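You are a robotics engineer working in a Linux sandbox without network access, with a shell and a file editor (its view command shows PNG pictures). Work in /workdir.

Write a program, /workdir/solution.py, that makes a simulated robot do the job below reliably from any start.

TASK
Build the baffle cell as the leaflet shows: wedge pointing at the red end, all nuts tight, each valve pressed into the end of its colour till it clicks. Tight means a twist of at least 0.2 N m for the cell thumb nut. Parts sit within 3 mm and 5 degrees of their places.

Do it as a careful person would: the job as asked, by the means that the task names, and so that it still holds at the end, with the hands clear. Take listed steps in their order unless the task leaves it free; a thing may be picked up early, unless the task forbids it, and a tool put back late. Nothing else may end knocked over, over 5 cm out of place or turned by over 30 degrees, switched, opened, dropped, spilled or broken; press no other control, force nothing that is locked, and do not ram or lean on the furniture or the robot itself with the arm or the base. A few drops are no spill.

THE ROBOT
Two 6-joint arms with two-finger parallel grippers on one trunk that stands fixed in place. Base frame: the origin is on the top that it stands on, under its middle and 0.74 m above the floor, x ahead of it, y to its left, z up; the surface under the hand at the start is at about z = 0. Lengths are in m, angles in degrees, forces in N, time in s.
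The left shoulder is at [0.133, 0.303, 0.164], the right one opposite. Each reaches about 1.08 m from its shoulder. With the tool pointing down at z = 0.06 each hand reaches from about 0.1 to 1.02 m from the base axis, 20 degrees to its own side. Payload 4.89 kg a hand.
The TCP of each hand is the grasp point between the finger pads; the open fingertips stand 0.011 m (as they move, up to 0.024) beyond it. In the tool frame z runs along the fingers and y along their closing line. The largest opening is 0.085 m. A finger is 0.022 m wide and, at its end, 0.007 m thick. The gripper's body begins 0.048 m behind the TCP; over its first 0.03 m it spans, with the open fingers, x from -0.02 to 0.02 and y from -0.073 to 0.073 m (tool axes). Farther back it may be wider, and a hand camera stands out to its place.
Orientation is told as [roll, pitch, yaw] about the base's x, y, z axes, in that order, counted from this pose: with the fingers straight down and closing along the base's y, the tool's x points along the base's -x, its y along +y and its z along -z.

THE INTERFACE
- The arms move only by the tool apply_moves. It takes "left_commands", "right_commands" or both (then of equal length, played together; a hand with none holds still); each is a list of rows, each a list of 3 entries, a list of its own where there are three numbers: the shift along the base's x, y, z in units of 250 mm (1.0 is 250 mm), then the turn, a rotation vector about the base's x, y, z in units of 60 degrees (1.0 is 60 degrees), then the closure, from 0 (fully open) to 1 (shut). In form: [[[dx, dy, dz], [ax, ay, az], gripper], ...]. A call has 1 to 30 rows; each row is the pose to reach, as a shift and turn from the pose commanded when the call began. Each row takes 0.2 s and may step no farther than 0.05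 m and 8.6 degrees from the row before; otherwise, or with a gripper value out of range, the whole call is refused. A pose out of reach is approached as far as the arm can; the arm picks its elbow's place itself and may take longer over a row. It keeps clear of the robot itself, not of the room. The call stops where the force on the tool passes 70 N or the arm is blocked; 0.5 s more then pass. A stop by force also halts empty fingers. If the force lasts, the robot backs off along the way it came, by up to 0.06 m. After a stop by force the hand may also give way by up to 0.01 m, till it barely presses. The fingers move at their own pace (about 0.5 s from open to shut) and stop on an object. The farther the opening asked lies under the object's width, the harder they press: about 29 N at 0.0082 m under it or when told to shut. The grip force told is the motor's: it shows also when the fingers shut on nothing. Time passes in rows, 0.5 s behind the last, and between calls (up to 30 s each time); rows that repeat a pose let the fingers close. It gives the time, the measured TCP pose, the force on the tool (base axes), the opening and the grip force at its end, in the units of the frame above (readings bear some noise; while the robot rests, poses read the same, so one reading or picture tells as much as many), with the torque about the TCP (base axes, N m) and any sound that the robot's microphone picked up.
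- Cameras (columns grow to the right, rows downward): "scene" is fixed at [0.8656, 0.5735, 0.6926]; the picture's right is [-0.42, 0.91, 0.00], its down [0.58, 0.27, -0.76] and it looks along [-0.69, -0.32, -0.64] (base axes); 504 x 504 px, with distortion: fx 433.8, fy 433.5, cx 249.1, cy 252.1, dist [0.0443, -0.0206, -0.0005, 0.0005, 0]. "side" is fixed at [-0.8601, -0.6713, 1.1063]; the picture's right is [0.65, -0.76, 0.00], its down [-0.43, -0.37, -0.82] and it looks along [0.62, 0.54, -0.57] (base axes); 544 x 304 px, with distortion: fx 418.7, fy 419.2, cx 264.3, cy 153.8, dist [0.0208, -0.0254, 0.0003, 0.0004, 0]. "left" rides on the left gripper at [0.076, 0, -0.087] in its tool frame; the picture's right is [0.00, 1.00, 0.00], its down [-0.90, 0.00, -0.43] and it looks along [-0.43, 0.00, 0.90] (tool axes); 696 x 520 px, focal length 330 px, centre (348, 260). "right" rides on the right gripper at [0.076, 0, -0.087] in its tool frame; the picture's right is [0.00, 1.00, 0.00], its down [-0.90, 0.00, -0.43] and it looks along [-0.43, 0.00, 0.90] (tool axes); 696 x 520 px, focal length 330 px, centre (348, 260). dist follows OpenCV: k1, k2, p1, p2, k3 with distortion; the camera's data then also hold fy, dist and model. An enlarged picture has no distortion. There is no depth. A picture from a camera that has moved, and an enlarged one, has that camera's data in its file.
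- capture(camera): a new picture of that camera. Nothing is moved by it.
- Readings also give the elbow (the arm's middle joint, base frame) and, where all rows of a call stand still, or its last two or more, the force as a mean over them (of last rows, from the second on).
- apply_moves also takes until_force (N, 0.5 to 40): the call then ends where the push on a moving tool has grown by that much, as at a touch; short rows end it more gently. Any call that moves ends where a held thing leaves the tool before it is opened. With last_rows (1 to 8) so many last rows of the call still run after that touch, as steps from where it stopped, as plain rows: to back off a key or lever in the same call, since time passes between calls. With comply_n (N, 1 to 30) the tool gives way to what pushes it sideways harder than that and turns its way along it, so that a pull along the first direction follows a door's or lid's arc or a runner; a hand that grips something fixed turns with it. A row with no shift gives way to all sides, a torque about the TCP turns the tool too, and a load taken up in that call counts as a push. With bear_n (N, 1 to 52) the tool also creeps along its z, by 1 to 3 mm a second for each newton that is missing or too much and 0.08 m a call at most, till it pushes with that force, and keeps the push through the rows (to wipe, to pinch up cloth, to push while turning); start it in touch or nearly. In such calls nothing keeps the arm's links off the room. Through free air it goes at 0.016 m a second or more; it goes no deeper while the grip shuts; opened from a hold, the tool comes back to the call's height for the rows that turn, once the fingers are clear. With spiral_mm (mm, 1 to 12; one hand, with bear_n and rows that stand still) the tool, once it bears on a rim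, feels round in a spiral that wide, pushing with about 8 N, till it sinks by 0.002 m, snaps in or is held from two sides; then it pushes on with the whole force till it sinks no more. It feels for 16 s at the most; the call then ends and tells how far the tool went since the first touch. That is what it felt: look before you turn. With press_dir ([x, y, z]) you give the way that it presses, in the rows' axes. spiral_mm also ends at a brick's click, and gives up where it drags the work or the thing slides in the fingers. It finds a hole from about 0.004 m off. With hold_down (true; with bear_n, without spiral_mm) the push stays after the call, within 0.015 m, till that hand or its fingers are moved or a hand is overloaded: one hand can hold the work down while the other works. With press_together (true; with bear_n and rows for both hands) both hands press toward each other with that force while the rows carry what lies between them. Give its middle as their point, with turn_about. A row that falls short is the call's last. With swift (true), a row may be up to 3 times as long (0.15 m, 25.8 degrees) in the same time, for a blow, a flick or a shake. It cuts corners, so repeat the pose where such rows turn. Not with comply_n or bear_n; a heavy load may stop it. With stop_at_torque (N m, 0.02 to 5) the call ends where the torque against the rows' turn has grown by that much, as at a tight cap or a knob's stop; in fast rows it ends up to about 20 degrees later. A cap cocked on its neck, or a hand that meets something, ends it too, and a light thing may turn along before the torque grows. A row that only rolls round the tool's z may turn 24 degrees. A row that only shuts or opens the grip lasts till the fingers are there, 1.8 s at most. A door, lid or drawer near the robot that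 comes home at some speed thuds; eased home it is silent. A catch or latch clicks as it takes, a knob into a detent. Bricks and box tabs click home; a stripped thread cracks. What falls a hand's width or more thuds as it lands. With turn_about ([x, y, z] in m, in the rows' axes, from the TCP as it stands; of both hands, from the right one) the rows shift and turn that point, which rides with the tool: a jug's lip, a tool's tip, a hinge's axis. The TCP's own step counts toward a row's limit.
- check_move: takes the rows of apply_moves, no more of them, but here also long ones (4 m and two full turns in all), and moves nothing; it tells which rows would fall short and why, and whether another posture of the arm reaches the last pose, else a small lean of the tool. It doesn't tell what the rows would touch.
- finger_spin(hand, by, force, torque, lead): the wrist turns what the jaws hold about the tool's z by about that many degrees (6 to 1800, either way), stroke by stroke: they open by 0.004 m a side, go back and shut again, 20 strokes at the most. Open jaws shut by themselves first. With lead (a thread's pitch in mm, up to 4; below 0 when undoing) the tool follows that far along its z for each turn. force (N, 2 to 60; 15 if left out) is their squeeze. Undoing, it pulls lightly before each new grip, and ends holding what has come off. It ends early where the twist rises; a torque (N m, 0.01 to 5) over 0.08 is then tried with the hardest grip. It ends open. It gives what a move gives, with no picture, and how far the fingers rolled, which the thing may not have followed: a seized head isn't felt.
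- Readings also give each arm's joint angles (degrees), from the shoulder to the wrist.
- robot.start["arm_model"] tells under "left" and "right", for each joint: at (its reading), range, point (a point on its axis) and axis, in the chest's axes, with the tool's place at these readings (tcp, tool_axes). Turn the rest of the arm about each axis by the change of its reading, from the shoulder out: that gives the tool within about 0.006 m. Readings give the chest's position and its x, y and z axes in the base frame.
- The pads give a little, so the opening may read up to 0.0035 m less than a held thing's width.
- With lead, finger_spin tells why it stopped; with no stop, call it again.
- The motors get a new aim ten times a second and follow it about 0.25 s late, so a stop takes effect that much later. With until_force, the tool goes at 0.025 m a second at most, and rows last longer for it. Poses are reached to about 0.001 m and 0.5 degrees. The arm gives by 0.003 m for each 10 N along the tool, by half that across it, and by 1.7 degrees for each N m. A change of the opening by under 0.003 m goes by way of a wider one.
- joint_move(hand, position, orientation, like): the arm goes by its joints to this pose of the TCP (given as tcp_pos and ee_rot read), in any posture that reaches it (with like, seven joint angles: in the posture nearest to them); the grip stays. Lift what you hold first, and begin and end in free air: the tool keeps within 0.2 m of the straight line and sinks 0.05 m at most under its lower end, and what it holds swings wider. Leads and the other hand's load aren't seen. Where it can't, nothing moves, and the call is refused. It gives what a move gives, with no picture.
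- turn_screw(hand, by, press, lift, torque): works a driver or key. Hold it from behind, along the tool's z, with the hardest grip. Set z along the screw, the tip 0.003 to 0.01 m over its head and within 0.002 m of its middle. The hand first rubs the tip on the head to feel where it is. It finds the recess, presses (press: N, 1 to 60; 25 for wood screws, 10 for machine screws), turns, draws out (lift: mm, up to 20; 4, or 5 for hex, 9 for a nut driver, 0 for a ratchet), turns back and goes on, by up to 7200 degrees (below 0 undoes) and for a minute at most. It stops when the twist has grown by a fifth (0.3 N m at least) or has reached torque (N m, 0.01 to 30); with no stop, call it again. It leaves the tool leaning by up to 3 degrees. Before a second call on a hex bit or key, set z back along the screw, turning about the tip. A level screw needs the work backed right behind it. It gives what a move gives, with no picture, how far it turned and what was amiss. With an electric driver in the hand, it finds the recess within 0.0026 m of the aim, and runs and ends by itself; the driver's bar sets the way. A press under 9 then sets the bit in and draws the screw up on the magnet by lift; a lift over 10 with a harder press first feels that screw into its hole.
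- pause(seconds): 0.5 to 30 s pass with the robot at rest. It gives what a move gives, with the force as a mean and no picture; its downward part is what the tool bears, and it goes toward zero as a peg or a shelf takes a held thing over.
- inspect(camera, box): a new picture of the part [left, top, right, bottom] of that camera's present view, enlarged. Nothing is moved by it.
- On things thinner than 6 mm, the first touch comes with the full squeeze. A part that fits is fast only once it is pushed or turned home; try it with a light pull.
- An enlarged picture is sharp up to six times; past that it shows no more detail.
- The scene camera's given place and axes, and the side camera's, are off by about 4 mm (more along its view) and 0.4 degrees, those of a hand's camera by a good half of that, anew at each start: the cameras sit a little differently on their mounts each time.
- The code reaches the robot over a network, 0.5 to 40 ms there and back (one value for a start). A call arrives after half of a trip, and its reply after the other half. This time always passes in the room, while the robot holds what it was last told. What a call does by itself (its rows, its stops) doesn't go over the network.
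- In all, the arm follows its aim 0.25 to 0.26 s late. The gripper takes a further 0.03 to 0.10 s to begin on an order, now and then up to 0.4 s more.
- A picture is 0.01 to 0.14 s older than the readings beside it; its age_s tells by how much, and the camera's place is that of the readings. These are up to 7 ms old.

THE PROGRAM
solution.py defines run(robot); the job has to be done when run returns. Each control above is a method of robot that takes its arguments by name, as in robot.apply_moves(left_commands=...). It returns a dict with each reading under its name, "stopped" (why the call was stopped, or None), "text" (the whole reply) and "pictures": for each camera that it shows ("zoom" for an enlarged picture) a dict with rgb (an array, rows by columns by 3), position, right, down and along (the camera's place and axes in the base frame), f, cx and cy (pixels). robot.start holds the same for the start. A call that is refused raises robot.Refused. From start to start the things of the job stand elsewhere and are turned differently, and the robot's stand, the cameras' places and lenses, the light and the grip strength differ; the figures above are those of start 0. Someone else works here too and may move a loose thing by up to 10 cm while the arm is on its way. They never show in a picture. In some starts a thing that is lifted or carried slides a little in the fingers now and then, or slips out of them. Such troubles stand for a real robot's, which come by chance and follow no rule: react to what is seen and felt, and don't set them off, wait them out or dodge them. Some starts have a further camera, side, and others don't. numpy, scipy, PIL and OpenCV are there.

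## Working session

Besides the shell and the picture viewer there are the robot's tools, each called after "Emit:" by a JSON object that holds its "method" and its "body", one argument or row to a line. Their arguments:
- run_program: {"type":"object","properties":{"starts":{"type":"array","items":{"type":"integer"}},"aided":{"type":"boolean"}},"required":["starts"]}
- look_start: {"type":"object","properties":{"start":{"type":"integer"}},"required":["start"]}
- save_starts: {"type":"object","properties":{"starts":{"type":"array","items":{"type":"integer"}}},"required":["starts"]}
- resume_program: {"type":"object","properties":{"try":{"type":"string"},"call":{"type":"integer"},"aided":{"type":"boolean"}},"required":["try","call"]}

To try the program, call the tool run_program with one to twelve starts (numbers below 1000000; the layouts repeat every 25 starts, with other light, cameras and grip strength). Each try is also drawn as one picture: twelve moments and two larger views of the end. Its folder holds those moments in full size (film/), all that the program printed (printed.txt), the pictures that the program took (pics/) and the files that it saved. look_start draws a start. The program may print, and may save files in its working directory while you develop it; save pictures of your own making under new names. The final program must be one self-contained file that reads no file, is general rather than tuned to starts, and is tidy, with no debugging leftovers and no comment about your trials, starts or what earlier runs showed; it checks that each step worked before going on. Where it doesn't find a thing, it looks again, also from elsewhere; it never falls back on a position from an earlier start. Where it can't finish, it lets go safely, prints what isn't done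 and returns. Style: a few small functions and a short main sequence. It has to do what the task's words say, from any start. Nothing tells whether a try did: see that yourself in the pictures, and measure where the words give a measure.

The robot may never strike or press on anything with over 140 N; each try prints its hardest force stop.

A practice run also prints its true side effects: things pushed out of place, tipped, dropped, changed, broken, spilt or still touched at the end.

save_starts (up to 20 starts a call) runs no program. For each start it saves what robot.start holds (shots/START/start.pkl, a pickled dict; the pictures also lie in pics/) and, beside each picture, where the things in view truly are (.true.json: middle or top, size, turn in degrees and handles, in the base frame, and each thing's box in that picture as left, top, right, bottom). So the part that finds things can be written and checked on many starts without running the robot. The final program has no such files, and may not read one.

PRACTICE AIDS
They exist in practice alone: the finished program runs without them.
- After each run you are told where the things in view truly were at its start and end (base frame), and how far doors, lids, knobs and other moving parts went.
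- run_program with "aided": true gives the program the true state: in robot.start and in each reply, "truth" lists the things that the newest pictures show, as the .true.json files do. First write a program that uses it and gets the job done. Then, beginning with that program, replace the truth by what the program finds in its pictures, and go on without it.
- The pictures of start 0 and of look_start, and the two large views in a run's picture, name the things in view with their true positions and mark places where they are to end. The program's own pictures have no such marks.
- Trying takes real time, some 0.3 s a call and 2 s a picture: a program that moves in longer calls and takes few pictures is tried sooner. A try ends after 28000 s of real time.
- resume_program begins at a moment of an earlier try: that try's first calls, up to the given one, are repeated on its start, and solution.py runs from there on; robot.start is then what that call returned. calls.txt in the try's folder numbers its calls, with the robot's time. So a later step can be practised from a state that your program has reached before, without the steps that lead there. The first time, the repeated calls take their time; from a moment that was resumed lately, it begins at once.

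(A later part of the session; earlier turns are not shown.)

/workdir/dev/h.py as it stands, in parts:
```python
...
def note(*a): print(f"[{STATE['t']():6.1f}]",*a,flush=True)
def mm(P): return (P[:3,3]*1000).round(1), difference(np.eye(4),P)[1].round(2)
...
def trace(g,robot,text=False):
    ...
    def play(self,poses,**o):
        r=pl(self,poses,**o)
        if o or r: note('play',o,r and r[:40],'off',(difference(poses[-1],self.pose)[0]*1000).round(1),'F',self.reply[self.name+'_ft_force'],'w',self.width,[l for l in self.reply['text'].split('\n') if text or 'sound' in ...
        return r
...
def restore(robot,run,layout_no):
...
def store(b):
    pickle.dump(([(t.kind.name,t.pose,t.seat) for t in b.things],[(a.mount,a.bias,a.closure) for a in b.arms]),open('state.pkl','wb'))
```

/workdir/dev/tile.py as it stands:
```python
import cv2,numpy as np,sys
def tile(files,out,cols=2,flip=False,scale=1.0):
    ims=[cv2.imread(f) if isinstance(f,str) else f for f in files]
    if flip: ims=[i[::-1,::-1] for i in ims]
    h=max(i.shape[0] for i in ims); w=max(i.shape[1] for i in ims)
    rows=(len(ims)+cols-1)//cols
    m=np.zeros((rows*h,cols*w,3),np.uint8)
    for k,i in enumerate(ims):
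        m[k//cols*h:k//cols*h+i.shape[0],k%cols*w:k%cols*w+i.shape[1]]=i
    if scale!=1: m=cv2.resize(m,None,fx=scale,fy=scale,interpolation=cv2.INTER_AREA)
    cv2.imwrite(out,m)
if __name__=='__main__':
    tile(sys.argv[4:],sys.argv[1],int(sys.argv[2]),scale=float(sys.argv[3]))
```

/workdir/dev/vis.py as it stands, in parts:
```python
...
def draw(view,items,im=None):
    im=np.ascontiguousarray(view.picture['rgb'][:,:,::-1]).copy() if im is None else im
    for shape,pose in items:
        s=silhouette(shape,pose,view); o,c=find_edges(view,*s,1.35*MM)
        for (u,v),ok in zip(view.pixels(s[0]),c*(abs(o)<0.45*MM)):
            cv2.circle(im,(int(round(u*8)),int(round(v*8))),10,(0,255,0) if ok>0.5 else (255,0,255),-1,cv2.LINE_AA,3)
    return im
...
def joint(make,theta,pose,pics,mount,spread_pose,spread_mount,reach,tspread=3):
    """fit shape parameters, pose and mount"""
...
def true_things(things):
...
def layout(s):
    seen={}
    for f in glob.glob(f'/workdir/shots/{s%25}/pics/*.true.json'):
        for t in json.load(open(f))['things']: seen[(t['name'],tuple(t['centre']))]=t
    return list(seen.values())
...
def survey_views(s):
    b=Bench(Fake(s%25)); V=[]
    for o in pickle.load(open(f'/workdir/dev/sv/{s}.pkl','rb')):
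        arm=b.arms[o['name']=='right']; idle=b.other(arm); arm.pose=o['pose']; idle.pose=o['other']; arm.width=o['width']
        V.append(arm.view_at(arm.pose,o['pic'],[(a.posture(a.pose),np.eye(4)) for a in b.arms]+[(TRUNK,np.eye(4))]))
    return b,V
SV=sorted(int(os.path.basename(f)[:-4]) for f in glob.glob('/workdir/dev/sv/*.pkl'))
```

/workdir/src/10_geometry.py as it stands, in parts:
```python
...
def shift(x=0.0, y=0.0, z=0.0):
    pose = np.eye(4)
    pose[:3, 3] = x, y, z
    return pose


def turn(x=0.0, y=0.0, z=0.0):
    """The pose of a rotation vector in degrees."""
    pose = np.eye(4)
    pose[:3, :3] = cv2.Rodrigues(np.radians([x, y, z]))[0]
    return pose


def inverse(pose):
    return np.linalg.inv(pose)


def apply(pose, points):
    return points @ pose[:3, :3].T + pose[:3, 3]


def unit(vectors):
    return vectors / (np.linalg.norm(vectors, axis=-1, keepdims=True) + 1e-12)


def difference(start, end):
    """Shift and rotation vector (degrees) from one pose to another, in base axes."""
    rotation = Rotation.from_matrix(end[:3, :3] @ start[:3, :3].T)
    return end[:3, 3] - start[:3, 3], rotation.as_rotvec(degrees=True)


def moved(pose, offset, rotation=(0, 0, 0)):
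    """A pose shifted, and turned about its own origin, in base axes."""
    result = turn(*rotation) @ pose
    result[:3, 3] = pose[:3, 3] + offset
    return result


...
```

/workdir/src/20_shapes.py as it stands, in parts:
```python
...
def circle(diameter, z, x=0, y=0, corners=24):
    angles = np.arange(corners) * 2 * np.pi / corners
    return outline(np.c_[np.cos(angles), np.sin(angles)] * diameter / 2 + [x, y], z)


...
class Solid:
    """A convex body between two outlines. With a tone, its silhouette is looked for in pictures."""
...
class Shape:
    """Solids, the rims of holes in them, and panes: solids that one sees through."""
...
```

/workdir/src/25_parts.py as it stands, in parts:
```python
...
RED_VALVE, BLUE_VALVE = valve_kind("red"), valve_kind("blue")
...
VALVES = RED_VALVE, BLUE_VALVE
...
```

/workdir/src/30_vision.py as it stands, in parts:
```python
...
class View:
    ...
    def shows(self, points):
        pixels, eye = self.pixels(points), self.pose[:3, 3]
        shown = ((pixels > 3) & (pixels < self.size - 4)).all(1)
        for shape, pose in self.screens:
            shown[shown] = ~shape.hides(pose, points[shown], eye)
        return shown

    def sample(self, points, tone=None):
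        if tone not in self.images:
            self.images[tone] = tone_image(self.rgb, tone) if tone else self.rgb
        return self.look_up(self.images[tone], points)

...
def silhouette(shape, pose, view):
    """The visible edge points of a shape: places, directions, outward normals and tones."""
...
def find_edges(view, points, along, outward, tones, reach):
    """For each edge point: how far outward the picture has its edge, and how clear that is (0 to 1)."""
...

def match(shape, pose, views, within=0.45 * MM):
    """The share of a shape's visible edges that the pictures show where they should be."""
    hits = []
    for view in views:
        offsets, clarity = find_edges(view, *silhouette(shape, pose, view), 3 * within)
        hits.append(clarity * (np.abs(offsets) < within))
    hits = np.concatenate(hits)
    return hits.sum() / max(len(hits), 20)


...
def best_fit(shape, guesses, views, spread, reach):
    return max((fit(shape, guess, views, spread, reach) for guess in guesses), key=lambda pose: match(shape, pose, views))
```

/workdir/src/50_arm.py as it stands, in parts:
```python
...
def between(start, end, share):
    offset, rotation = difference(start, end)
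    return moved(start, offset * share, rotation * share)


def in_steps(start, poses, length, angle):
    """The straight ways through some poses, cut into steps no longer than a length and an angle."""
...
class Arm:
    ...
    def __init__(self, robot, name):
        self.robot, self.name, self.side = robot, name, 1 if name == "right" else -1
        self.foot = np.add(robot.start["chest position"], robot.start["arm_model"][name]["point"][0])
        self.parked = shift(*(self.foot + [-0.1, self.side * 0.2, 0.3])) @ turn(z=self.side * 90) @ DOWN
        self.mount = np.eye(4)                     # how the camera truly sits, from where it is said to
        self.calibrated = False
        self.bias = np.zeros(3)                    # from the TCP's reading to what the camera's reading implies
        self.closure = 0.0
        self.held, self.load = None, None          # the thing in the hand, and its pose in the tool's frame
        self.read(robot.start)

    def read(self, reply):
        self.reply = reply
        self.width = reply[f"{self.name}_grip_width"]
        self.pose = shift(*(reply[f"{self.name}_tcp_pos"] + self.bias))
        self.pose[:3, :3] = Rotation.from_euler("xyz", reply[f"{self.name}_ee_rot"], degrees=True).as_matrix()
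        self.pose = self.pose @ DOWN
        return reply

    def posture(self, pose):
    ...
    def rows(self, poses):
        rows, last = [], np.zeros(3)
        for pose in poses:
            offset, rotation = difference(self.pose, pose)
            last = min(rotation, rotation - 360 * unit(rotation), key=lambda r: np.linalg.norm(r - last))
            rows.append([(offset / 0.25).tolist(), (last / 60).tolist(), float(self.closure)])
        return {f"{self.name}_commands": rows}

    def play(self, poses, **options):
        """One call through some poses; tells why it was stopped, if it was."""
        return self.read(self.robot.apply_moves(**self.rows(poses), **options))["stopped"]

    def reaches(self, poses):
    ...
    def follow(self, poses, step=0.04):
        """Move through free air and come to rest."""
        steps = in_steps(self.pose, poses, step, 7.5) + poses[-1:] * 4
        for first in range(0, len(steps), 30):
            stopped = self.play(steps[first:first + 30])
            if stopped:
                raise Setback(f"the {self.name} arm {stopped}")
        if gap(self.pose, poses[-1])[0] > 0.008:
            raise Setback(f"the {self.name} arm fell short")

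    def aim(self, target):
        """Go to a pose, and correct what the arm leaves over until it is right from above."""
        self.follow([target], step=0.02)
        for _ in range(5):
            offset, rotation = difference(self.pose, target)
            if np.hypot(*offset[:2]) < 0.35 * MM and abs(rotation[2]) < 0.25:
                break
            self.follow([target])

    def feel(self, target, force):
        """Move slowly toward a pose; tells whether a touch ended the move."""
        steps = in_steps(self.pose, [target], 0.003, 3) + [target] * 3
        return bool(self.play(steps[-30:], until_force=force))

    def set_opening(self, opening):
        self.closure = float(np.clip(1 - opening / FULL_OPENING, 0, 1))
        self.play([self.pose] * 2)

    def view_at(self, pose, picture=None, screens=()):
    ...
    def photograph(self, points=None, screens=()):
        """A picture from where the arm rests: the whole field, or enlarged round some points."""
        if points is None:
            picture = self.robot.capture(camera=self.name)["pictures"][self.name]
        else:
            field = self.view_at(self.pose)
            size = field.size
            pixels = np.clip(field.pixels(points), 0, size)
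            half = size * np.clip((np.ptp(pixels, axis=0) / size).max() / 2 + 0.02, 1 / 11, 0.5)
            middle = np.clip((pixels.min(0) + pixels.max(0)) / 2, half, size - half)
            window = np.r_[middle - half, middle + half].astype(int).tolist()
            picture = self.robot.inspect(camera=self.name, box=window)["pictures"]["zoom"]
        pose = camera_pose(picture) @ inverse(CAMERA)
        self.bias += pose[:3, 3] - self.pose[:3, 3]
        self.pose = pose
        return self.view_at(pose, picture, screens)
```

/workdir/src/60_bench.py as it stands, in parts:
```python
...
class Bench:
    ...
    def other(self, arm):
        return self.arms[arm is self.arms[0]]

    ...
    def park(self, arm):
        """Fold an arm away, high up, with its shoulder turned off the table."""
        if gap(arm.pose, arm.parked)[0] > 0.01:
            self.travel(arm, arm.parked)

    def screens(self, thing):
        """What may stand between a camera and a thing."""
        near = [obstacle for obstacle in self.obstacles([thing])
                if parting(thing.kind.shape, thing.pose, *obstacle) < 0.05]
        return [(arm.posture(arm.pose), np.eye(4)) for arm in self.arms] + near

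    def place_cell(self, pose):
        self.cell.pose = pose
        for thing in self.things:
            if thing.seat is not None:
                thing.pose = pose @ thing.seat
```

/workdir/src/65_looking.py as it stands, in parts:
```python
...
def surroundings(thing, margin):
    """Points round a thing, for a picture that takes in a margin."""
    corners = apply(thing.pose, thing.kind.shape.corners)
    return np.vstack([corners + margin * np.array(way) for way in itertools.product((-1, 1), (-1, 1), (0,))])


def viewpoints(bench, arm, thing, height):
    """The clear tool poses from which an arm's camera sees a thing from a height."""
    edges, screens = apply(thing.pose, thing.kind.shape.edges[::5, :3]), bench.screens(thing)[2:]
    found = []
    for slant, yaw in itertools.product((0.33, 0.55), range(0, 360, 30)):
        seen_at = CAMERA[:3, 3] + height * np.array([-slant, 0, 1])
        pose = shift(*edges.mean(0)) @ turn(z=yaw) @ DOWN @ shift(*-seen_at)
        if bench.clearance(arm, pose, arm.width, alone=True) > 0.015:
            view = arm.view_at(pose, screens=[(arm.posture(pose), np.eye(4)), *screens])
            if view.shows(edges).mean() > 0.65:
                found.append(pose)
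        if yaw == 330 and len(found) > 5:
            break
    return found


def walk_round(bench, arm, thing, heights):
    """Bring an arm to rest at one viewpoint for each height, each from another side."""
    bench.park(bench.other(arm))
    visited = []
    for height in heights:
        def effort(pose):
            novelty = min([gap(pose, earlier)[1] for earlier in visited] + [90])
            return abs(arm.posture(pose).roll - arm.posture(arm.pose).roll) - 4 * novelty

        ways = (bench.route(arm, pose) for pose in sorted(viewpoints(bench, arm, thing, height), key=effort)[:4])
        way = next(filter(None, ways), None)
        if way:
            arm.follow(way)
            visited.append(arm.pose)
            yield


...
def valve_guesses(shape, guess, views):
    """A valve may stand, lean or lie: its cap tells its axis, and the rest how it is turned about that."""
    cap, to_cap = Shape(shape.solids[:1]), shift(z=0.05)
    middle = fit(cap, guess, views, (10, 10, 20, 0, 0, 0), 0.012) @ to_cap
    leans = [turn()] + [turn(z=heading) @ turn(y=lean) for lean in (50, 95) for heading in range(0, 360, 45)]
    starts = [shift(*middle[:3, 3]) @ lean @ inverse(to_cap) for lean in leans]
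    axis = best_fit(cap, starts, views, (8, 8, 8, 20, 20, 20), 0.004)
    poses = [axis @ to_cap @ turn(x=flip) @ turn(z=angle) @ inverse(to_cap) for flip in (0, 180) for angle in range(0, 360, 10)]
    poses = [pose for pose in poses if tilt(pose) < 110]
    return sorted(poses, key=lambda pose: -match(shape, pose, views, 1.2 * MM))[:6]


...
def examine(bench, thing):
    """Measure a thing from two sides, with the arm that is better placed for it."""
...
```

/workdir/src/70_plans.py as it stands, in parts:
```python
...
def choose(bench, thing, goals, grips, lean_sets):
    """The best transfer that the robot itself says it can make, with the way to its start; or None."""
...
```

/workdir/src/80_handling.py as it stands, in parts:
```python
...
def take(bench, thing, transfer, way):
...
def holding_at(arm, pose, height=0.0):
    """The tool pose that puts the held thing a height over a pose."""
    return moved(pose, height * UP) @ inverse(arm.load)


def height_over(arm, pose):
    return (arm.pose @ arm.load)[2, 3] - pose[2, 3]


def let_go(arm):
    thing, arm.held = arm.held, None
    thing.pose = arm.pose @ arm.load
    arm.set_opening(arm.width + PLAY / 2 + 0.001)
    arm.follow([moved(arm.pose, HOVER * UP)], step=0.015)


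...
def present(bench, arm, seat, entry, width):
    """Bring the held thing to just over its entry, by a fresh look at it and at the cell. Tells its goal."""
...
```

```bash
cd /workdir; cat > dev/t7.py <<'E'
from vis import *
pics,mount,pose=pickle.load(open('/workdir/dev/valve.pkl','rb'))
def make(cd,c0,c1,w,b0,b1,sd,sz,sl,hd,h0,h1,td):
    sideways = turn(x=-90)
    spout = Solid(apply(sideways, circle(sd, 7, y=-sz)), apply(sideways, circle(sd, sl, y=-sz)), "edge")
    hexa=Solid(circle(hd,h0,corners=6),circle(hd,h1,corners=6),"edge")
    return Shape([rod(cd, c0, c1, tone='red'), box(w, w, b0, b1, tone="edge"), spout, hexa, rod(td, 0, 13,tone='edge')])
th=dict(cd=20.6,c0=43.7,c1=56.5,w=15,b0=20,b1=39,sd=6,sz=29,sl=20,hd=18,h0=13,h1=19,td=10)
ims=[]
for rot in (0,30):
  def mk(**k):
    s=make(**k)
    if rot:
        so=s.solids; so[3]=Solid(apply(turn(z=30),circle(k['hd'],k['h0'],corners=6)),apply(turn(z=30),circle(k['hd'],k['h1'],corners=6)),'edge'); s=Shape(so)
    return s
  t,P,m,V=joint(mk,th,pose,pics,mount,(3,3,0,0,0,3),(1,1,1,.2,.2,.2),0.002)
  ims+=[draw(v,[(mk(**t),P)]) for v in (V[0],V[2],V[5])]
tile(ims,'/tmp/a.jpg',3,scale=0.8)
E
cd dev; python3 t7.py
```

```text
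mad 0.125 pose [415.753  -6.598   0.   ] [  0.     0.   166.25] mount [ 0.394 -0.201  4.077] [ 0.042 -0.072 -0.021] match [0.77 0.72 0.74 0.83 0.66 0.65 0.78 0.51 0.65 0.7  0.65]
{'cd': 20.48, 'c0': 44.41, 'c1': 56.52, 'w': 15.18, 'b0': 20.01, 'b1': 38.6, 'sd': 6.08, 'sz': 29.47, 'sl': 19.65, 'hd': 15.66, 'h0': 8.99, 'h1': 19.05, 'td': 9.1}
mad 0.119 pose [415.759  -6.604   0.   ] [  0.      0.    166.246] mount [ 0.394 -0.142  3.923] [ 0.078 -0.074 -0.022] match [0.77 0.76 0.76 0.83 0.68 0.66 0.77 0.5  0.64 0.7  0.67]
{'cd': 20.51, 'c0': 44.33, 'c1': 56.43, 'w': 15.2, 'b0': 19.87, 'b1': 38.51, 'sd': 6.08, 'sz': 29.35, 'sl': 19.66, 'hd': 17.51, 'h0': 13.68, 'h1': 18.25, 'td': 9.61}
```

View /tmp/a.jpg

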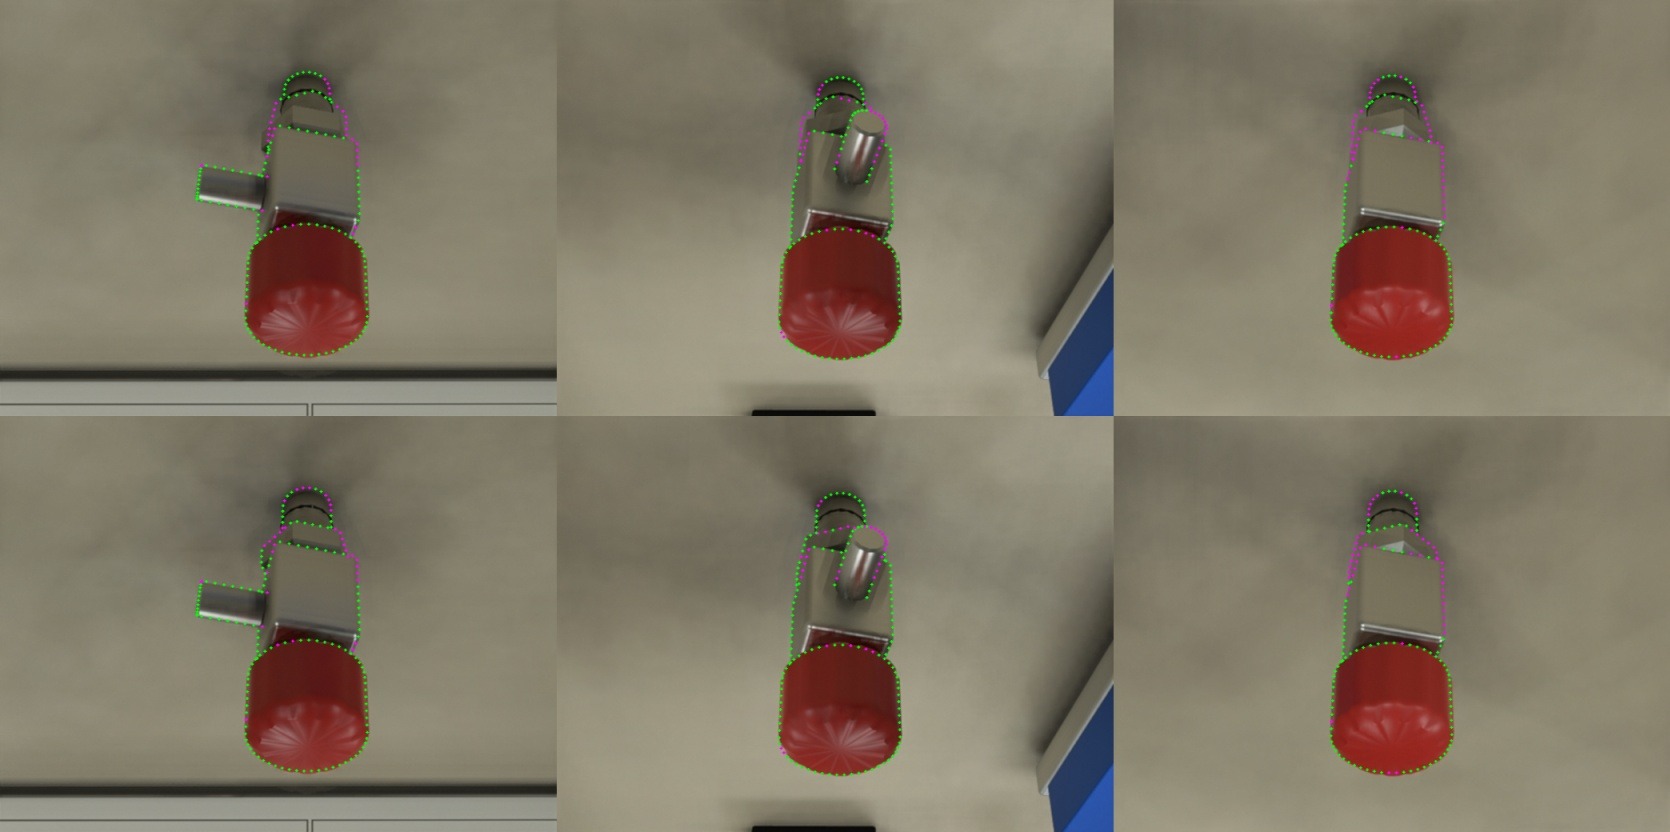

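```bash
cd /workdir; python3 - <<'E'
import re
def sub(f,a,b):
    s=open(f).read(); assert s.count(a)==1,(f,a,s.count(a)); open(f,'w').write(s.replace(a,b))
sub('src/25_parts.py','''    sideways = turn(x=-90)
    spout = Solid(apply(sideways, circle(6.4, 7.7, y=-29)), apply(sideways, circle(6.4, 20.3, y=-29)), "edge")
    shape = Shape([rod(20.6, 43.7, 56.5, tone=colour), box(15.4, 15.4, 20, 39, tone="edge"), spout,
                   rod(18, 13, 19), rod(10, 0, 13)])
''','''    spout = Solid(*(apply(turn(x=-90), circle(6.1, z, y=-29.4)) for z in (7.6, 19.7)), "edge")
    collar = Solid(*(apply(turn(z=30), circle(17.5, z, corners=6)) for z in (13.7, 18.5)), "edge")
    shape = Shape([rod(20.5, 44.3, 56.5, tone=colour), spout, box(15.2, 15.2, 20, 38.5, tone="edge"), collar,
                   rod(9.6, 0, 13.7, tone="edge")])
''')
sub('src/30_vision.py','''def match(shape, pose, views, within=0.45 * MM):
    """The share of a shape's visible edges that the pictures show where they should be."""
    hits = []
    for view in views:
        offsets, clarity = find_edges(view, *silhouette(shape, pose, view), 3 * within)
        hits.append(clarity * (np.abs(offsets) < within))
    hits = np.concatenate(hits)
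    return hits.sum() / max(len(hits), 20)
''','''def hits(shape, pose, views, within=0.45 * MM):
    """For each visible edge point of a shape, how clearly the pictures show it where it should be."""
    found = [find_edges(view, *silhouette(shape, pose, view), 3 * within) for view in views]
    return np.concatenate([clarity * (np.abs(offsets) < within) for offsets, clarity in found])


def match(shape, pose, views):
    """The share of a shape's visible edges that the pictures show."""
    found = hits(shape, pose, views)
    return found.sum() / max(len(found), 20)


def support(shape, pose, views, within=0.45 * MM):
    """How much the pictures speak for a pose; edges that it hides count for nothing."""
    return np.sum(hits(shape, pose, views, within) - 0.25)
''')
sub('src/30_vision.py','key=lambda pose: match(shape, pose, views))','key=lambda pose: support(shape, pose, views))')
sub('src/65_looking.py','-match(shape, pose, views, 1.2 * MM)','-support(shape, pose, views, 1.2 * MM)')
sub('src/65_looking.py','itertools.product((0.33, 0.55), range(0, 360, 30))','itertools.product((0.75, 0.4) if thing.kind in VALVES else (0.33, 0.55), range(0, 360, 30))')
sub('src/65_looking.py','''    bench.park(bench.other(arm))
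    visited = []''','''    bench.park(bench.other(arm))
    arm.set_opening(FULL_OPENING)
    visited = []''')
sub('src/50_arm.py','''        self.read(robot.start)

    def read(self, reply):
''','''        self.read(robot.start)

    def read(self, reply):
''')
sub('src/50_arm.py','''        self.pose = self.pose @ DOWN
        return reply
''','''        self.pose = self.meant = self.pose @ DOWN  # meant: the pose last commanded, as well as it is known
        return reply
''')
sub('src/50_arm.py','difference(self.pose, pose)\n            last','difference(self.meant, pose)\n            last')
sub('src/50_arm.py','''        return self.read(self.robot.apply_moves(**self.rows(poses), **options))["stopped"]
''','''        stopped = self.read(self.robot.apply_moves(**self.rows(poses), **options))["stopped"]
        if not stopped and gap(self.pose, poses[-1])[0] < 0.003:
            self.meant = between(poses[-1], self.pose, 0.35)  # most of what a move leaves over is chance
        return stopped
''')
sub('src/50_arm.py','steps = in_steps(self.pose, poses, step, 7.5) + poses[-1:] * 4','steps = in_steps(self.meant, poses, step, 7.5) + poses[-1:] * 4')
sub('src/50_arm.py','''        """Go to a pose, and correct what the arm leaves over until it is right from above."""
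        self.follow([target], step=0.02)
        for _ in range(5):
            offset, rotation = difference(self.pose, target)
            if np.hypot(*offset[:2]) < 0.35 * MM and abs(rotation[2]) < 0.25:
                break
            self.follow([target])
''','''        """Come down to a pose in short stages, each of which corrects the last."""
        for height in (0.006, 0.004, 0.002, 0):
            self.follow([moved(target, height * UP)], step=0.02)
''')
sub('src/50_arm.py','steps = in_steps(self.pose, [target], 0.003, 3)','steps = in_steps(self.meant, [target], 0.003, 3)')
sub('src/50_arm.py','''        self.play([self.pose] * 2)
''','''        meant = self.meant
        self.play([meant] * 2)
''')
sub('src/50_arm.py','''        self.bias += pose[:3, 3] - self.pose[:3, 3]
        self.pose = pose
''','''        offset = pose[:3, 3] - self.pose[:3, 3]
        self.bias, self.pose, self.meant = self.bias + offset, pose, moved(self.meant, offset)
''')
sub('src/50_arm.py','''        meant = self.meant
        self.play([meant] * 2)
''','''        self.play([self.meant] * 2)
''')
E
cat > solution.py <<'E'
import sys
sys.path.insert(0,'/workdir/dev')
import h,vis,time
from vis import *
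from h import note,mm
def brief(r): return [l for l in r['text'].split('\n') if not l.startswith(('left','chest','right_j','right_e','time'))]
def run(robot):
    b=h.restore(robot,'012_start9',9)
    h.trace(vars(vis),robot,text=False)
    for kind,x in ((RED_VALVE,-120.1),(BLUE_VALVE,120.1)):
        t=[t for t in b.things if t.kind is kind][0]
        examine(b,t)
        seats=[b.cell.pose@shift(x*MM,0,22*MM)]
        tr,way=choose(b,t,seats,t.kind.grips,[(0,)]); arm=tr.arm
        seat=inverse(b.cell.pose)@tr.goal
        note(arm.name,tr.merit)
        take(b,t,tr,way); note('width',arm.width,'load',*mm(arm.load))
        goal=present(b,arm,seat,13*MM,tr.width)
        arm.feel(holding_at(arm,goal,-0.002),5); note('height',height_over(arm,goal),brief(arm.reply))
        for f in (10,15,20,25,30,35,40,50):
            arm.play([arm.meant]*8,bear_n=f); note(f,'height',height_over(arm,goal),brief(arm.reply))
            if 'click' in arm.reply['text']: break
        arm.photograph(surroundings(t,0.02))
        let_go(arm); t.seat=seat; t.pose=goal
        try: examine(b,t)
        except Lost: pass
        note('goal',*mm(goal))
    h.store(b)
E
```

```text
(no output)
```

Emit:
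{"method": "resume_program", "body": {
  "try": "012_start9",
  "call": 271
}}

```text
start 9: the program crashed; ended at 530 s after 41 calls; force stops 0; side effects: none; picture: runs/017_start9/film.png
truly, at the start (base frame, m): baffle cell base middle [0.216, 0.049, 0.026], turned -8.0 degrees; yellow wedge baffle middle [0.107, -0.206, 0.005], turned 68.0 degrees; green diamond baffle middle [0.267, -0.124, 0.005], turned -105.0 degrees; orange bar baffle middle [0.234, -0.18, 0.005], turned 139.0 degrees; black spacer strip middle [0.255, 0.411, 0.005], turned -90.0 degrees; black spacer strip middle [0.182, 0.253, 0.005], turned 94.0 degrees; clear cell window middle [0.333, 0.321, 0.015], turned -86.0 degrees; cell thumb nut middle [0.178, -0.055, 0.008], turned 165.0 degrees; cell thumb nut middle [0.335, -0.171, 0.008], turned -101.0 degrees; cell thumb nut middle [0.318, -0.292, 0.008], turned 4.0 degrees; cell thumb nut middle [0.469, -0.159, 0.008], turned 180.0 degrees; red cell valve middle [0.416, -0.011, 0.029], turned 167.0 degrees; blue cell valve middle [0.352, 0.15, 0.029], turned 67.0 degrees; leaflet middle [0.612, 0.094, 0.133], turned -90.0 degrees; fitting stand middle [0.425, 0.17, 0.01], turned -90.0 degrees; baffle logbook middle [0.595, 0.48, 0.007], turned -86.0 degrees
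truly, at the end (base frame, m): baffle cell base middle [0.216, 0.049, 0.026], turned -8.0 degrees; yellow wedge baffle middle [0.163, 0.057, 0.018], turned -9.0 degrees; green diamond baffle middle [0.216, 0.049, 0.018], turned -8.0 degrees; orange bar baffle middle [0.267, 0.041, 0.018], turned 171.0 degrees; black spacer strip middle [0.222, 0.081, 0.018], turned -8.0 degrees; black spacer strip middle [0.212, 0.016, 0.018], turned 171.0 degrees; clear cell window middle [0.217, 0.049, 0.038], turned -8.0 degrees; cell thumb nut middle [0.178, -0.055, 0.008], turned 165.0 degrees; cell thumb nut middle [0.335, -0.171, 0.008], turned -101.0 degrees; cell thumb nut middle [0.318, -0.292, 0.008], turned 4.0 degrees; cell thumb nut middle [0.469, -0.159, 0.008], turned 180.0 degrees; red cell valve middle [0.098, 0.071, 0.052], turned -9.0 degrees; blue cell valve middle [0.352, 0.15, 0.029], turned 67.0 degrees; fitting stand middle [0.425, 0.17, 0.01], turned -90.0 degrees
', 'right_ft_torque: [-0.17, 0.11, 0.04]', 'right_grip_width: 0.0209', 'right_grasp_force: 31.6', "right joints allow a turn about the tool's z of: [180.0, -160.0]"]
[ 519.1] play {'bear_n': 30} None off [ 0.   0.2 -0.5] F [-2.4, -8.5, 30.4] w 0.0209 []
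[ 519.1] 30 height 0.000309279077201588 ['right_tcp_pos: [0.0976, 0.0658, 0.0911]', 'right_ft_force: [-2.4, -8.5, 30.4]', 'right_mean force: [-2.61, -8.49, 29.36]', 'right_ft_torque: [-0.17, 0.04, -0.04]', 'right_grip_width: 0.0209', 'right_grasp_force: 31.8', "right joints allow a turn about the tool's z of: [180.0, -160.0]"]
[ 521.3] play {'bear_n': 35} None off [  0.3   2.3 -16.3] F [-2.1, -0.6, 24.2] w 0.0202 []
[ 521.3] 35 height -0.01569001153367694 ['right_tcp_pos: [0.0979, 0.068, 0.0751]', 'right_ft_force: [-2.1, -0.6, 24.2]', 'right_mean force: [-1.45, -3.06, 24.52]', 'right_ft_torque: [-0.09, 0.05, 0.03]', 'right_grip_width: 0.0202', 'right_grasp_force: 31.7', "right joints allow a turn about the tool's z of: [180.0, -160.0]"]
[ 523.4] play {'bear_n': 40} None off [ -0.1   0.3 -16.8] F [-0.6, -4.3, 36.7] w 0.0209 []
[ 523.4] 40 height -0.03248970534445259 ['right_tcp_pos: [0.0978, 0.0683, 0.0583]', 'right_ft_force: [-0.6, -4.3, 36.7]', 'right_mean force: [-1.76, -1.57, 28.61]', 'right_ft_torque: [-0.12, 0.07, 0.02]', 'right_grip_width: 0.0209', 'right_grasp_force: 30.8', "right joints allow a turn about the tool's z of: [180.0, -160.0]"]
[ 525.6] play {'bear_n': 50} None off [ 0.   0.  -0.1] F [-1.0, -5.7, 48.9] w 0.0209 []
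[ 525.6] 50 height -0.03258930916511836 ['right_tcp_pos: [0.0978, 0.0683, 0.0582]', 'right_ft_force: [-1.0, -5.7, 48.9]', 'right_mean force: [-1.26, -6.56, 48.38]', 'right_ft_torque: [-0.16, 0.15, 0.03]', 'right_grip_width: 0.0209', 'right_grasp_force: 31.1', "right joints allow a turn about the tool's z of: [180.0, -160.0]"]
Traceback (most recent call last):
  File "solution.py", line 24, in run
    let_go(arm); t.seat=seat; t.pose=goal
    ~~~~~~^^^^^
  File "/workdir/src/80_handling.py", line 54, in let_go
    arm.follow([moved(arm.pose, HOVER * UP)], step=0.015)
    ~~~~~~~~~~^^^^^^^^^^^^^^^^^^^^^^^^^^^^^^^^^^^^^^^^^^^
  File "/workdir/src/50_arm.py", line 87, in follow
    raise Setback(f"the {self.name} arm fell short")
vis.Setback: the right arm fell short
```

```bash
cd /workdir; cut -c1-420 runs/017_start9/printed.txt | head -40
```

```text
[ 469.7] examine 0.58 [415.7  -6.4  -0. ] [ -0.    -0.   167.42]
[ 474.7] right 10.842579252576861
[ 477.8] confirm 0.69 [416.2  -6.6  -0. ] [ -0.    -0.   167.85]
[ 484.3] aim [ 0.04 -0.    0.1 ] [ 0.03 -0.31  0.05] 6.5
[ 486.7] play {'until_force': 6} None off [0.6 0.2 0.5] F [1.4, 0.3, -0.5] w 0.0331 []
[ 490.2] width 0.0209 load [-0.1 -0.5 68.9] [ 127.18 -127.08   -0.11]
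[ 499.6] look_in_hand 0.73 [-0.2  0.2 68.9] [ 127.85 -126.67    0.09]
[ 499.6] look_in_hand 0.73 [-0.2  0.2 68.9] [ 127.85 -126.67    0.09]
[ 499.6] confirm 0.85 [215.2  49.3  -0. ] [-0.   0.  -8.3]
[ 506.3] aim [-0.42  0.59  0.21] [-0.25  0.2  -0.03] 6.7
[ 508.4] play {'until_force': 5} stopped in row 8 (right hand): the force off [-0.2 -0.7  2.8] F [0.7, -1.0, -2.3] w 0.0209 []
[ 508.4] height 0.0008110491073806958 ['right_tcp_pos: [0.0976, 0.0656, 0.0916]', 'right_ft_force: [0.7, -1.0, -2.3]', 'right_ft_torque: [0.01, 0.06, 0.04]', 'right_grip_width: 0.0209', 'right_grasp_force: 32.0', "right joints allow a turn about the tool's z of: [180.0, -160.0]", 'heard: snap', "stopped in row 8 (right hand): the force on the tool changed by as much as was asked; the commanded pose now lies on the ro
[ 510.5] play {'bear_n': 10} None off [0. 0. 0.] F [0.2, -2.7, 10.8] w 0.0209 []
[ 510.5] 10 height 0.0008107014458465372 ['right_tcp_pos: [0.0976, 0.0656, 0.0916]', 'right_ft_force: [0.2, -2.7, 10.8]', 'right_mean force: [-0.54, -3.16, 9.19]', 'right_ft_torque: [-0.03, 0.11, 0.07]', 'right_grip_width: 0.0209', 'right_grasp_force: 31.8', "right joints allow a turn about the tool's z of: [180.0, -160.0]"]
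[ 512.7] play {'bear_n': 15} None off [0. 0. 0.] F [-1.0, -4.9, 15.7] w 0.0209 []
[ 512.7] 15 height 0.0008107014458465372 ['right_tcp_pos: [0.0976, 0.0656, 0.0916]', 'right_ft_force: [-1.0, -4.9, 15.7]', 'right_mean force: [-0.92, -4.41, 14.28]', 'right_ft_torque: [-0.12, 0.11, 0.07]', 'right_grip_width: 0.0209', 'right_grasp_force: 32.3', "right joints allow a turn about the tool's z of: [180.0, -160.0]"]
[ 514.8] play {'bear_n': 20} None off [0. 0. 0.] F [-1.6, -5.6, 17.8] w 0.0209 []
[ 514.8] 20 height 0.0008098852594711492 ['right_tcp_pos: [0.0976, 0.0656, 0.0916]', 'right_ft_force: [-1.6, -5.6, 17.8]', 'right_mean force: [-1.6, -5.86, 18.91]', 'right_ft_torque: [-0.1, 0.1, 0.05]', 'right_grip_width: 0.0209', 'right_grasp_force: 31.7', "right joints allow a turn about the tool's z of: [180.0, -160.0]"]
[ 517.0] play {'bear_n': 25} None off [ 0.   0.1 -0.1] F [-2.0, -7.8, 23.9] w 0.0209 []
[ 517.0] 25 height 0.0007092790772015856 ['right_tcp_pos: [0.0976, 0.0657, 0.0915]', 'right_ft_force: [-2.0, -7.8, 23.9]', 'right_mean force: [-2.17, -6.99, 23.89]', 'right_ft_torque: [-0.17, 0.11, 0.04]', 'right_grip_width: 0.0209', 'right_grasp_force: 31.6', "right joints allow a turn about the tool's z of: [180.0, -160.0]"]
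[ 519.1] play {'bear_n': 30} None off [ 0.   0.2 -0.5] F [-2.4, -8.5, 30.4] w 0.0209 []
[ 519.1] 30 height 0.000309279077201588 ['right_tcp_pos: [0.0976, 0.0658, 0.0911]', 'right_ft_force: [-2.4, -8.5, 30.4]', 'right_mean force: [-2.61, -8.49, 29.36]', 'right_ft_torque: [-0.17, 0.04, -0.04]', 'right_grip_width: 0.0209', 'right_grasp_force: 31.8', "right joints allow a turn about the tool's z of: [180.0, -160.0]"]
[ 521.3] play {'bear_n': 35} None off [  0.3   2.3 -16.3] F [-2.1, -0.6, 24.2] w 0.0202 []
[ 521.3] 35 height -0.01569001153367694 ['right_tcp_pos: [0.0979, 0.068, 0.0751]', 'right_ft_force: [-2.1, -0.6, 24.2]', 'right_mean force: [-1.45, -3.06, 24.52]', 'right_ft_torque: [-0.09, 0.05, 0.03]', 'right_grip_width: 0.0202', 'right_grasp_force: 31.7', "right joints allow a turn about the tool's z of: [180.0, -160.0]"]
[ 523.4] play {'bear_n': 40} None off [ -0.1   0.3 -16.8] F [-0.6, -4.3, 36.7] w 0.0209 []
[ 523.4] 40 height -0.03248970534445259 ['right_tcp_pos: [0.0978, 0.0683, 0.0583]', 'right_ft_force: [-0.6, -4.3, 36.7]', 'right_mean force: [-1.76, -1.57, 28.61]', 'right_ft_torque: [-0.12, 0.07, 0.02]', 'right_grip_width: 0.0209', 'right_grasp_force: 30.8', "right joints allow a turn about the tool's z of: [180.0, -160.0]"]
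[ 525.6] play {'bear_n': 50} None off [ 0.   0.  -0.1] F [-1.0, -5.7, 48.9] w 0.0209 []
[ 525.6] 50 height -0.03258930916511836 ['right_tcp_pos: [0.0978, 0.0683, 0.0582]', 'right_ft_force: [-1.0, -5.7, 48.9]', 'right_mean force: [-1.26, -6.56, 48.38]', 'right_ft_torque: [-0.16, 0.15, 0.03]', 'right_grip_width: 0.0209', 'right_grasp_force: 31.1', "right joints allow a turn about the tool's z of: [180.0, -160.0]"]
Traceback (most recent call last):
  File "solution.py", line 24, in run
    let_go(arm); t.seat=seat; t.pose=goal
    ~~~~~~^^^^^
  File "/workdir/src/80_handling.py", line 54, in let_go
    arm.follow([moved(arm.pose, HOVER * UP)], step=0.015)
    ~~~~~~~~~~^^^^^^^^^^^^^^^^^^^^^^^^^^^^^^^^^^^^^^^^^^^
  File "/workdir/src/50_arm.py", line 87, in follow
```

```bash
cd /workdir; grep -m1 'heard' runs/017_start9/printed.txt | cut -c300-; cat > solution.py <<'E'
import sys
sys.path.insert(0,'/workdir/dev')
import h,vis,time
from vis import *
from h import note,mm
def brief(r): return [l for l in r['text'].split('\n') if not l.startswith(('left','chest','right_j','right_e','time','right j','right_gr','right_ft_f'))]
def run(robot):
    b=h.restore(robot,'012_start9',9)
    h.trace(vars(vis),robot,text=False)
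    t=[t for t in b.things if t.kind is NUT][0]
    examine(b,t)
    x,y=STUDS[2]
    seats=[b.cell.pose@shift(x*MM,y*MM,35*MM)@turn(z=a) for a in range(0,360,30)]
    tr,way=choose(b,t,seats,t.kind.grips[::2],[(0,)]); arm=tr.arm
    seat=inverse(b.cell.pose)@tr.goal
    take(b,t,tr,way); note('width',arm.width,'load',*mm(arm.load))
    goal=present(b,arm,seat,16*MM,tr.width)
    arm.feel(holding_at(arm,goal,0.004),3); note('height',height_over(arm,goal),brief(arm.reply))
    if height_over(arm,goal)>0.012:
        arm.play([arm.meant]*3,bear_n=5,spiral_mm=3,press_dir=[0,0,-1]); note('height',height_over(arm,goal),brief(arm.reply))
    def spin(by,tq):
        r=arm.read(robot.finger_spin(hand=arm.name,by=by,lead=1.25,force=15,torque=tq))
        note(tq,brief(r)); 
        views=[arm.photograph(surroundings(b.cell,0.008),b.screens(b.cell))]
        P=fit(CELL.shape,b.cell.pose,views,(10,10,0,0,0,10),0.008); b.place_cell(P)
        note('height',round(height_over(arm,goal),4),'cell',*mm(P),round(match(CELL.shape,P,views),2))
        return r
    for i in range(5):
        r=spin(1800,0.3)
        if 'twist' in r['text']: break
    print(list(r),r['stopped'])
    for tq in (0.4,0.5,0.65,0.8): spin(20,tq)
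    h.store(b)
E
```

```text
opped in row 8 (right hand): the force on the tool changed by as much as was asked; the commanded pose now lies on the row's line, as far along as the tool got"]
```

Emit:
{"method": "resume_program", "body": {
  "try": "012_start9",
  "call": 271
}}

```text
start 9: the program ran to its end; ended at 674 s after 44 calls; force stops 0; side effects: none; picture: runs/018_start9/film.png
truly, at the start (base frame, m): baffle cell base middle [0.216, 0.049, 0.026], turned -8.0 degrees; yellow wedge baffle middle [0.107, -0.206, 0.005], turned 68.0 degrees; green diamond baffle middle [0.267, -0.124, 0.005], turned -105.0 degrees; orange bar baffle middle [0.234, -0.18, 0.005], turned 139.0 degrees; black spacer strip middle [0.255, 0.411, 0.005], turned -90.0 degrees; black spacer strip middle [0.182, 0.253, 0.005], turned 94.0 degrees; clear cell window middle [0.333, 0.321, 0.015], turned -86.0 degrees; cell thumb nut middle [0.178, -0.055, 0.008], turned 165.0 degrees; cell thumb nut middle [0.335, -0.171, 0.008], turned -101.0 degrees; cell thumb nut middle [0.318, -0.292, 0.008], turned 4.0 degrees; cell thumb nut middle [0.469, -0.159, 0.008], turned 180.0 degrees; red cell valve middle [0.416, -0.011, 0.029], turned 167.0 degrees; blue cell valve middle [0.352, 0.15, 0.029], turned 67.0 degrees; leaflet middle [0.612, 0.094, 0.133], turned -90.0 degrees; fitting stand middle [0.425, 0.17, 0.01], turned -90.0 degrees; baffle logbook middle [0.595, 0.48, 0.007], turned -86.0 degrees
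truly, at the end (base frame, m): baffle cell base middle [0.215, 0.046, 0.026], turned -10.0 degrees; yellow wedge baffle middle [0.162, 0.055, 0.018], turned -10.0 degrees; green diamond baffle middle [0.215, 0.046, 0.018], turned -9.0 degrees; orange bar baffle middle [0.266, 0.038, 0.018], turned 170.0 degrees; black spacer strip middle [0.222, 0.078, 0.018], turned -9.0 degrees; black spacer strip middle [0.21, 0.013, 0.018], turned 170.0 degrees; clear cell window middle [0.216, 0.046, 0.038], turned -9.0 degrees; cell thumb nut middle [0.178, -0.055, 0.008], turned 165.0 degrees; cell thumb nut middle [0.287, 0.001, 0.042], turned -101.0 degrees; cell thumb nut middle [0.318, -0.292, 0.008], turned 4.0 degrees; cell thumb nut middle [0.469, -0.159, 0.008], turned 180.0 degrees; red cell valve middle [0.416, -0.011, 0.029], turned 167.0 degrees; blue cell valve middle [0.352, 0.15, 0.029], turned 67.0 degrees; fitting stand middle [0.425, 0.17, 0.01], turned -90.0 degrees; leaflet middle [0.612, 0.094, 0.133], turned -90.0 degrees
, 'the right tool went since the first touch: [0.0, -0.0006, -0.0069]', 'stopped in row 3 (right hand): it sank and bears again, or is held from two sides; the commanded pose is now the measured one']
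[ 562.8] 0.3 ['right_tcp_pos: [0.2888, 0.0046, 0.0659]', 'right_mean force: [0.03, 0.16, 0.02]', 'right_ft_torque: [0.0, 0.0, -0.01]', 'fingers rolled: 1060.0', 'strokes: 7']
[ 562.8] height 0.0026 cell [214.9  46.8  -0. ] [-0.    0.   -7.62] 0.75
[ 632.7] 0.3 ['right_tcp_pos: [0.288, 0.0034, 0.0625]', 'right_mean force: [-0.32, -0.14, -0.52]', 'right_ft_torque: [0.01, -0.01, -0.05]', 'fingers rolled: 1080.0', 'strokes: 7']
[ 632.7] height -0.0007 cell [214.5  47.   -0. ] [-0.    0.   -8.86] 0.78
[ 652.9] 0.3 ['right_tcp_pos: [0.2881, 0.0027, 0.0625]', 'right_mean force: [0.09, 0.03, 0.1]', 'right_ft_torque: [0.01, -0.01, 0.0]', 'fingers rolled: 21.0', 'strokes: 2', 'stopped: the twist at the wrist rose to the torque asked for']
[ 652.9] height -0.0009 cell [213.4  45.4  -0. ] [ -0.     0.   -10.87] 0.09
['stopped', 'text', 'time', 'left_tcp_pos', 'left_ee_rot', 'left_ft_force', 'left_mean force', 'left_ft_torque', 'left_grip_width', 'left_grasp_force', 'left_joint angles', 'left_elbow', 'right_tcp_pos', 'right_ee_rot', 'right_ft_force', 'right_mean force', 'right_ft_torque', 'right_grip_width', 'right_grasp_force', 'right_joint angles', 'right_elbow', 'chest position', 'chest axes', 'fingers rolled', 'strokes', 'pictures'] the twist at the wrist rose to the torque asked for
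[ 658.5] 0.4 ['right_tcp_pos: [0.2882, 0.0022, 0.0625]', 'right_mean force: [0.17, -0.37, 0.14]', 'right_ft_torque: [0.02, -0.03, 0.0]', 'fingers rolled: 20.0', 'strokes: 1']
[ 658.5] height -0.0009 cell [213.6  43.2  -0. ] [ -0.     0.   -10.64] 0.19
[ 663.8] 0.5 ['right_tcp_pos: [0.2884, 0.0018, 0.0634]', 'right_mean force: [-0.12, 0.15, -0.31]', 'right_ft_torque: [-0.02, 0.02, 0.02]', 'fingers rolled: 20.0', 'strokes: 1']
[ 663.8] height 0.0001 cell [215.2  44.1  -0. ] [-0.    0.   -7.88] 0.36
[ 668.8] 0.65 ['right_tcp_pos: [0.2879, 0.0011, 0.0635]', 'right_mean force: [-0.21, 0.08, -0.09]', 'right_ft_torque: [-0.01, 0.0, 0.02]', 'fingers rolled: 20.0', 'strokes: 1']
[ 668.8] height 0.0003 cell [214.   46.7  -0. ] [-0.    0.   -9.41] 0.42
[ 673.8] 0.8 ['right_tcp_pos: [0.2877, 0.0006, 0.0635]', 'right_mean force: [-0.04, -0.19, 0.04]', 'right_ft_torque: [0.04, -0.01, -0.04]', 'fingers rolled: 20.0', 'strokes: 1']
[ 673.8] height 0.0004 cell [214.8  45.5  -0. ] [-0.    0.   -9.05] 0.59
```

```bash
cd /workdir; cut -c1-520 runs/018_start9/printed.txt | head -17
```

```text
[ 468.9] examine 0.93 [ 333.5 -170.8   -0. ] [ 0.    0.   -0.81]
[ 475.6] confirm 1.0 [ 333.6 -170.9   -0. ] [-0.    0.   -0.83]
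[ 482.1] aim [-0.18 -0.49  0.09] [-0.21 -0.23  0.03] 6.5
[ 484.4] play {'until_force': 6} None off [1.  0.9 0.5] F [1.4, 0.3, -0.5] w 0.0391 []
[ 487.9] width 0.0265 load [ 1.2 -0.3 28.3] [-46.59 173.67  -0.08]
[ 490.8] look_in_hand 0.81 [ 0.9  0.  28.4] [-46.6  173.8   -0.02]
[ 490.8] look_in_hand 0.81 [ 0.9  0.  28.4] [-46.6  173.8   -0.02]
[ 490.8] confirm 0.6 [214.6  48.9  -0. ] [-0.    0.   -8.07]
[ 497.3] aim [0.65 0.35 0.28] [-0.16 -0.14  0.06] 6.5
[ 498.5] play {'until_force': 3} stopped in row 4 (right hand): the force off [ 0.6  1.1 10.9] F [0.8, 0.5, -0.1] w 0.0265 []
[ 498.5] height 0.014876747519684 ['right_tcp_pos: [0.2896, 0.0074, 0.0782]', 'right_ft_torque: [-0.01, 0.0, -0.03]', "stopped in row 4 (right hand): the force on the tool changed by as much as was asked; the commanded pose now lies on the row's line, as far along as the tool got"]
[ 501.9] play {'bear_n': 5, 'spiral_mm': 3, 'press_dir': [0, 0, -1]} stopped in row 3 (right hand): it sank a off [ 0.1 -1.3 -7.9] F [0.0, -0.8, -0.9] w 0.0265 []
[ 501.9] height 0.006986689714980905 ['right_tcp_pos: [0.2897, 0.0061, 0.0703]', 'right_mean force: [-0.74, -1.8, 2.63]', 'right_ft_torque: [0.0, 0.01, 0.02]', 'the right tool went since the first touch: [0.0, -0.0006, -0.0069]', 'stopped in row 3 (right hand): it sank and bears again, or is held from two sides; the commanded pose is now the measured one']
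[ 562.8] 0.3 ['right_tcp_pos: [0.2888, 0.0046, 0.0659]', 'right_mean force: [0.03, 0.16, 0.02]', 'right_ft_torque: [0.0, 0.0, -0.01]', 'fingers rolled: 1060.0', 'strokes: 7']
[ 562.8] height 0.0026 cell [214.9  46.8  -0. ] [-0.    0.   -7.62] 0.75
[ 632.7] 0.3 ['right_tcp_pos: [0.288, 0.0034, 0.0625]', 'right_mean force: [-0.32, -0.14, -0.52]', 'right_ft_torque: [0.01, -0.01, -0.05]', 'fingers rolled: 1080.0', 'strokes: 7']
[ 632.7] height -0.0007 cell [214.5  47.   -0. ] [-0.    0.   -8.86] 0.78
```

```bash
cd /workdir; ls pics | head; ls dev; ls shots/0/pics; python3 - <<'E'
import json
d=json.load(open('/workdir/shots/0/pics/000_scene.true.json'))
print(d.keys()); print([ (k,v) for k,v in d.items() if k!='things']); print(d['things'][1])
E
grep -l -i leaflet runs/*/solution.py
```

```text
__pycache__
a.png
b.png
c.png
cal3.pkl
ex.py
g1.py
g2.py
g3.py
geo.pkl
geo2.pkl
h.py
hand.pkl
keys.pkl
m_scene0.png
m_scene1.png
m_scene2.png
mont.py
sv
t1.py
t2.py
t3.py
t4.py
t5.py
t6.py
t7.py
t8.py
tile.py
valve.pkl
vis.py
vis0.py
000_left.json
000_left.png
000_left.true.json
000_right.json
000_right.png
000_right.true.json
000_scene.json
000_scene.png
000_scene.true.json
000_side.json
000_side.png
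000_side.true.json
dict_keys(['time_s', 'things'])
[('time_s', 0.0)]
{'name': 'yellow wedge baffle', 'centre': [0.088, 0.097, 0.005], 'size': [0.029, 0.026, 0.01], 'yaw': 162.0, 'tilt': 0, 'foot_top_z': [0.0, 0.01], 'box': [207, 223, 218, 232]}
```

```bash
cd /workdir/dev; cat > t9.py <<'E'
from vis import *
ims=[]
for s in SV:
    b,V=survey_views(s)
    L=[t for t in true_things(layout(s)) if t.kind is LEAFLET][0]
    # sheet plane: from the front edge (x=0,z=0) to the ridge (x=140,z=268)
    ang=np.degrees(np.arctan2(268,140))
    P=L.pose@turn(y=-ang)@shift(0.15)@turn(z=-90)
    xs=np.arange(-210,210,0.8); ys=-np.arange(-150,150,0.8)
    X,Y=np.meshgrid(xs,ys); pts=apply(P,np.stack([X,Y,0*X],-1)*MM)
    best=None
    acc=np.zeros(X.shape+(3,)); wt=np.zeros(X.shape)
    for v in V:
        sh=v.shows(pts[::5,::5].reshape(-1,3)).reshape(pts[::5,::5].shape[:2])
        sh=cv2.resize(np.uint8(sh),X.shape[::-1],interpolation=cv2.INTER_NEAREST)
        d=v.pose[:3,3]-pts; w=sh*(unit(d)@P[:3,2]).clip(0)/np.sum(d*d,-1)
        im=v.sample(pts); m=w>wt; acc[m]=im[m]; wt[m]=w[m]
    ims.append(np.uint8(acc.clip(0,255))[:,:,::-1])
tile(ims,'/tmp/a.jpg',3)
E
python3 t9.py
```

```text
(no output)
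```

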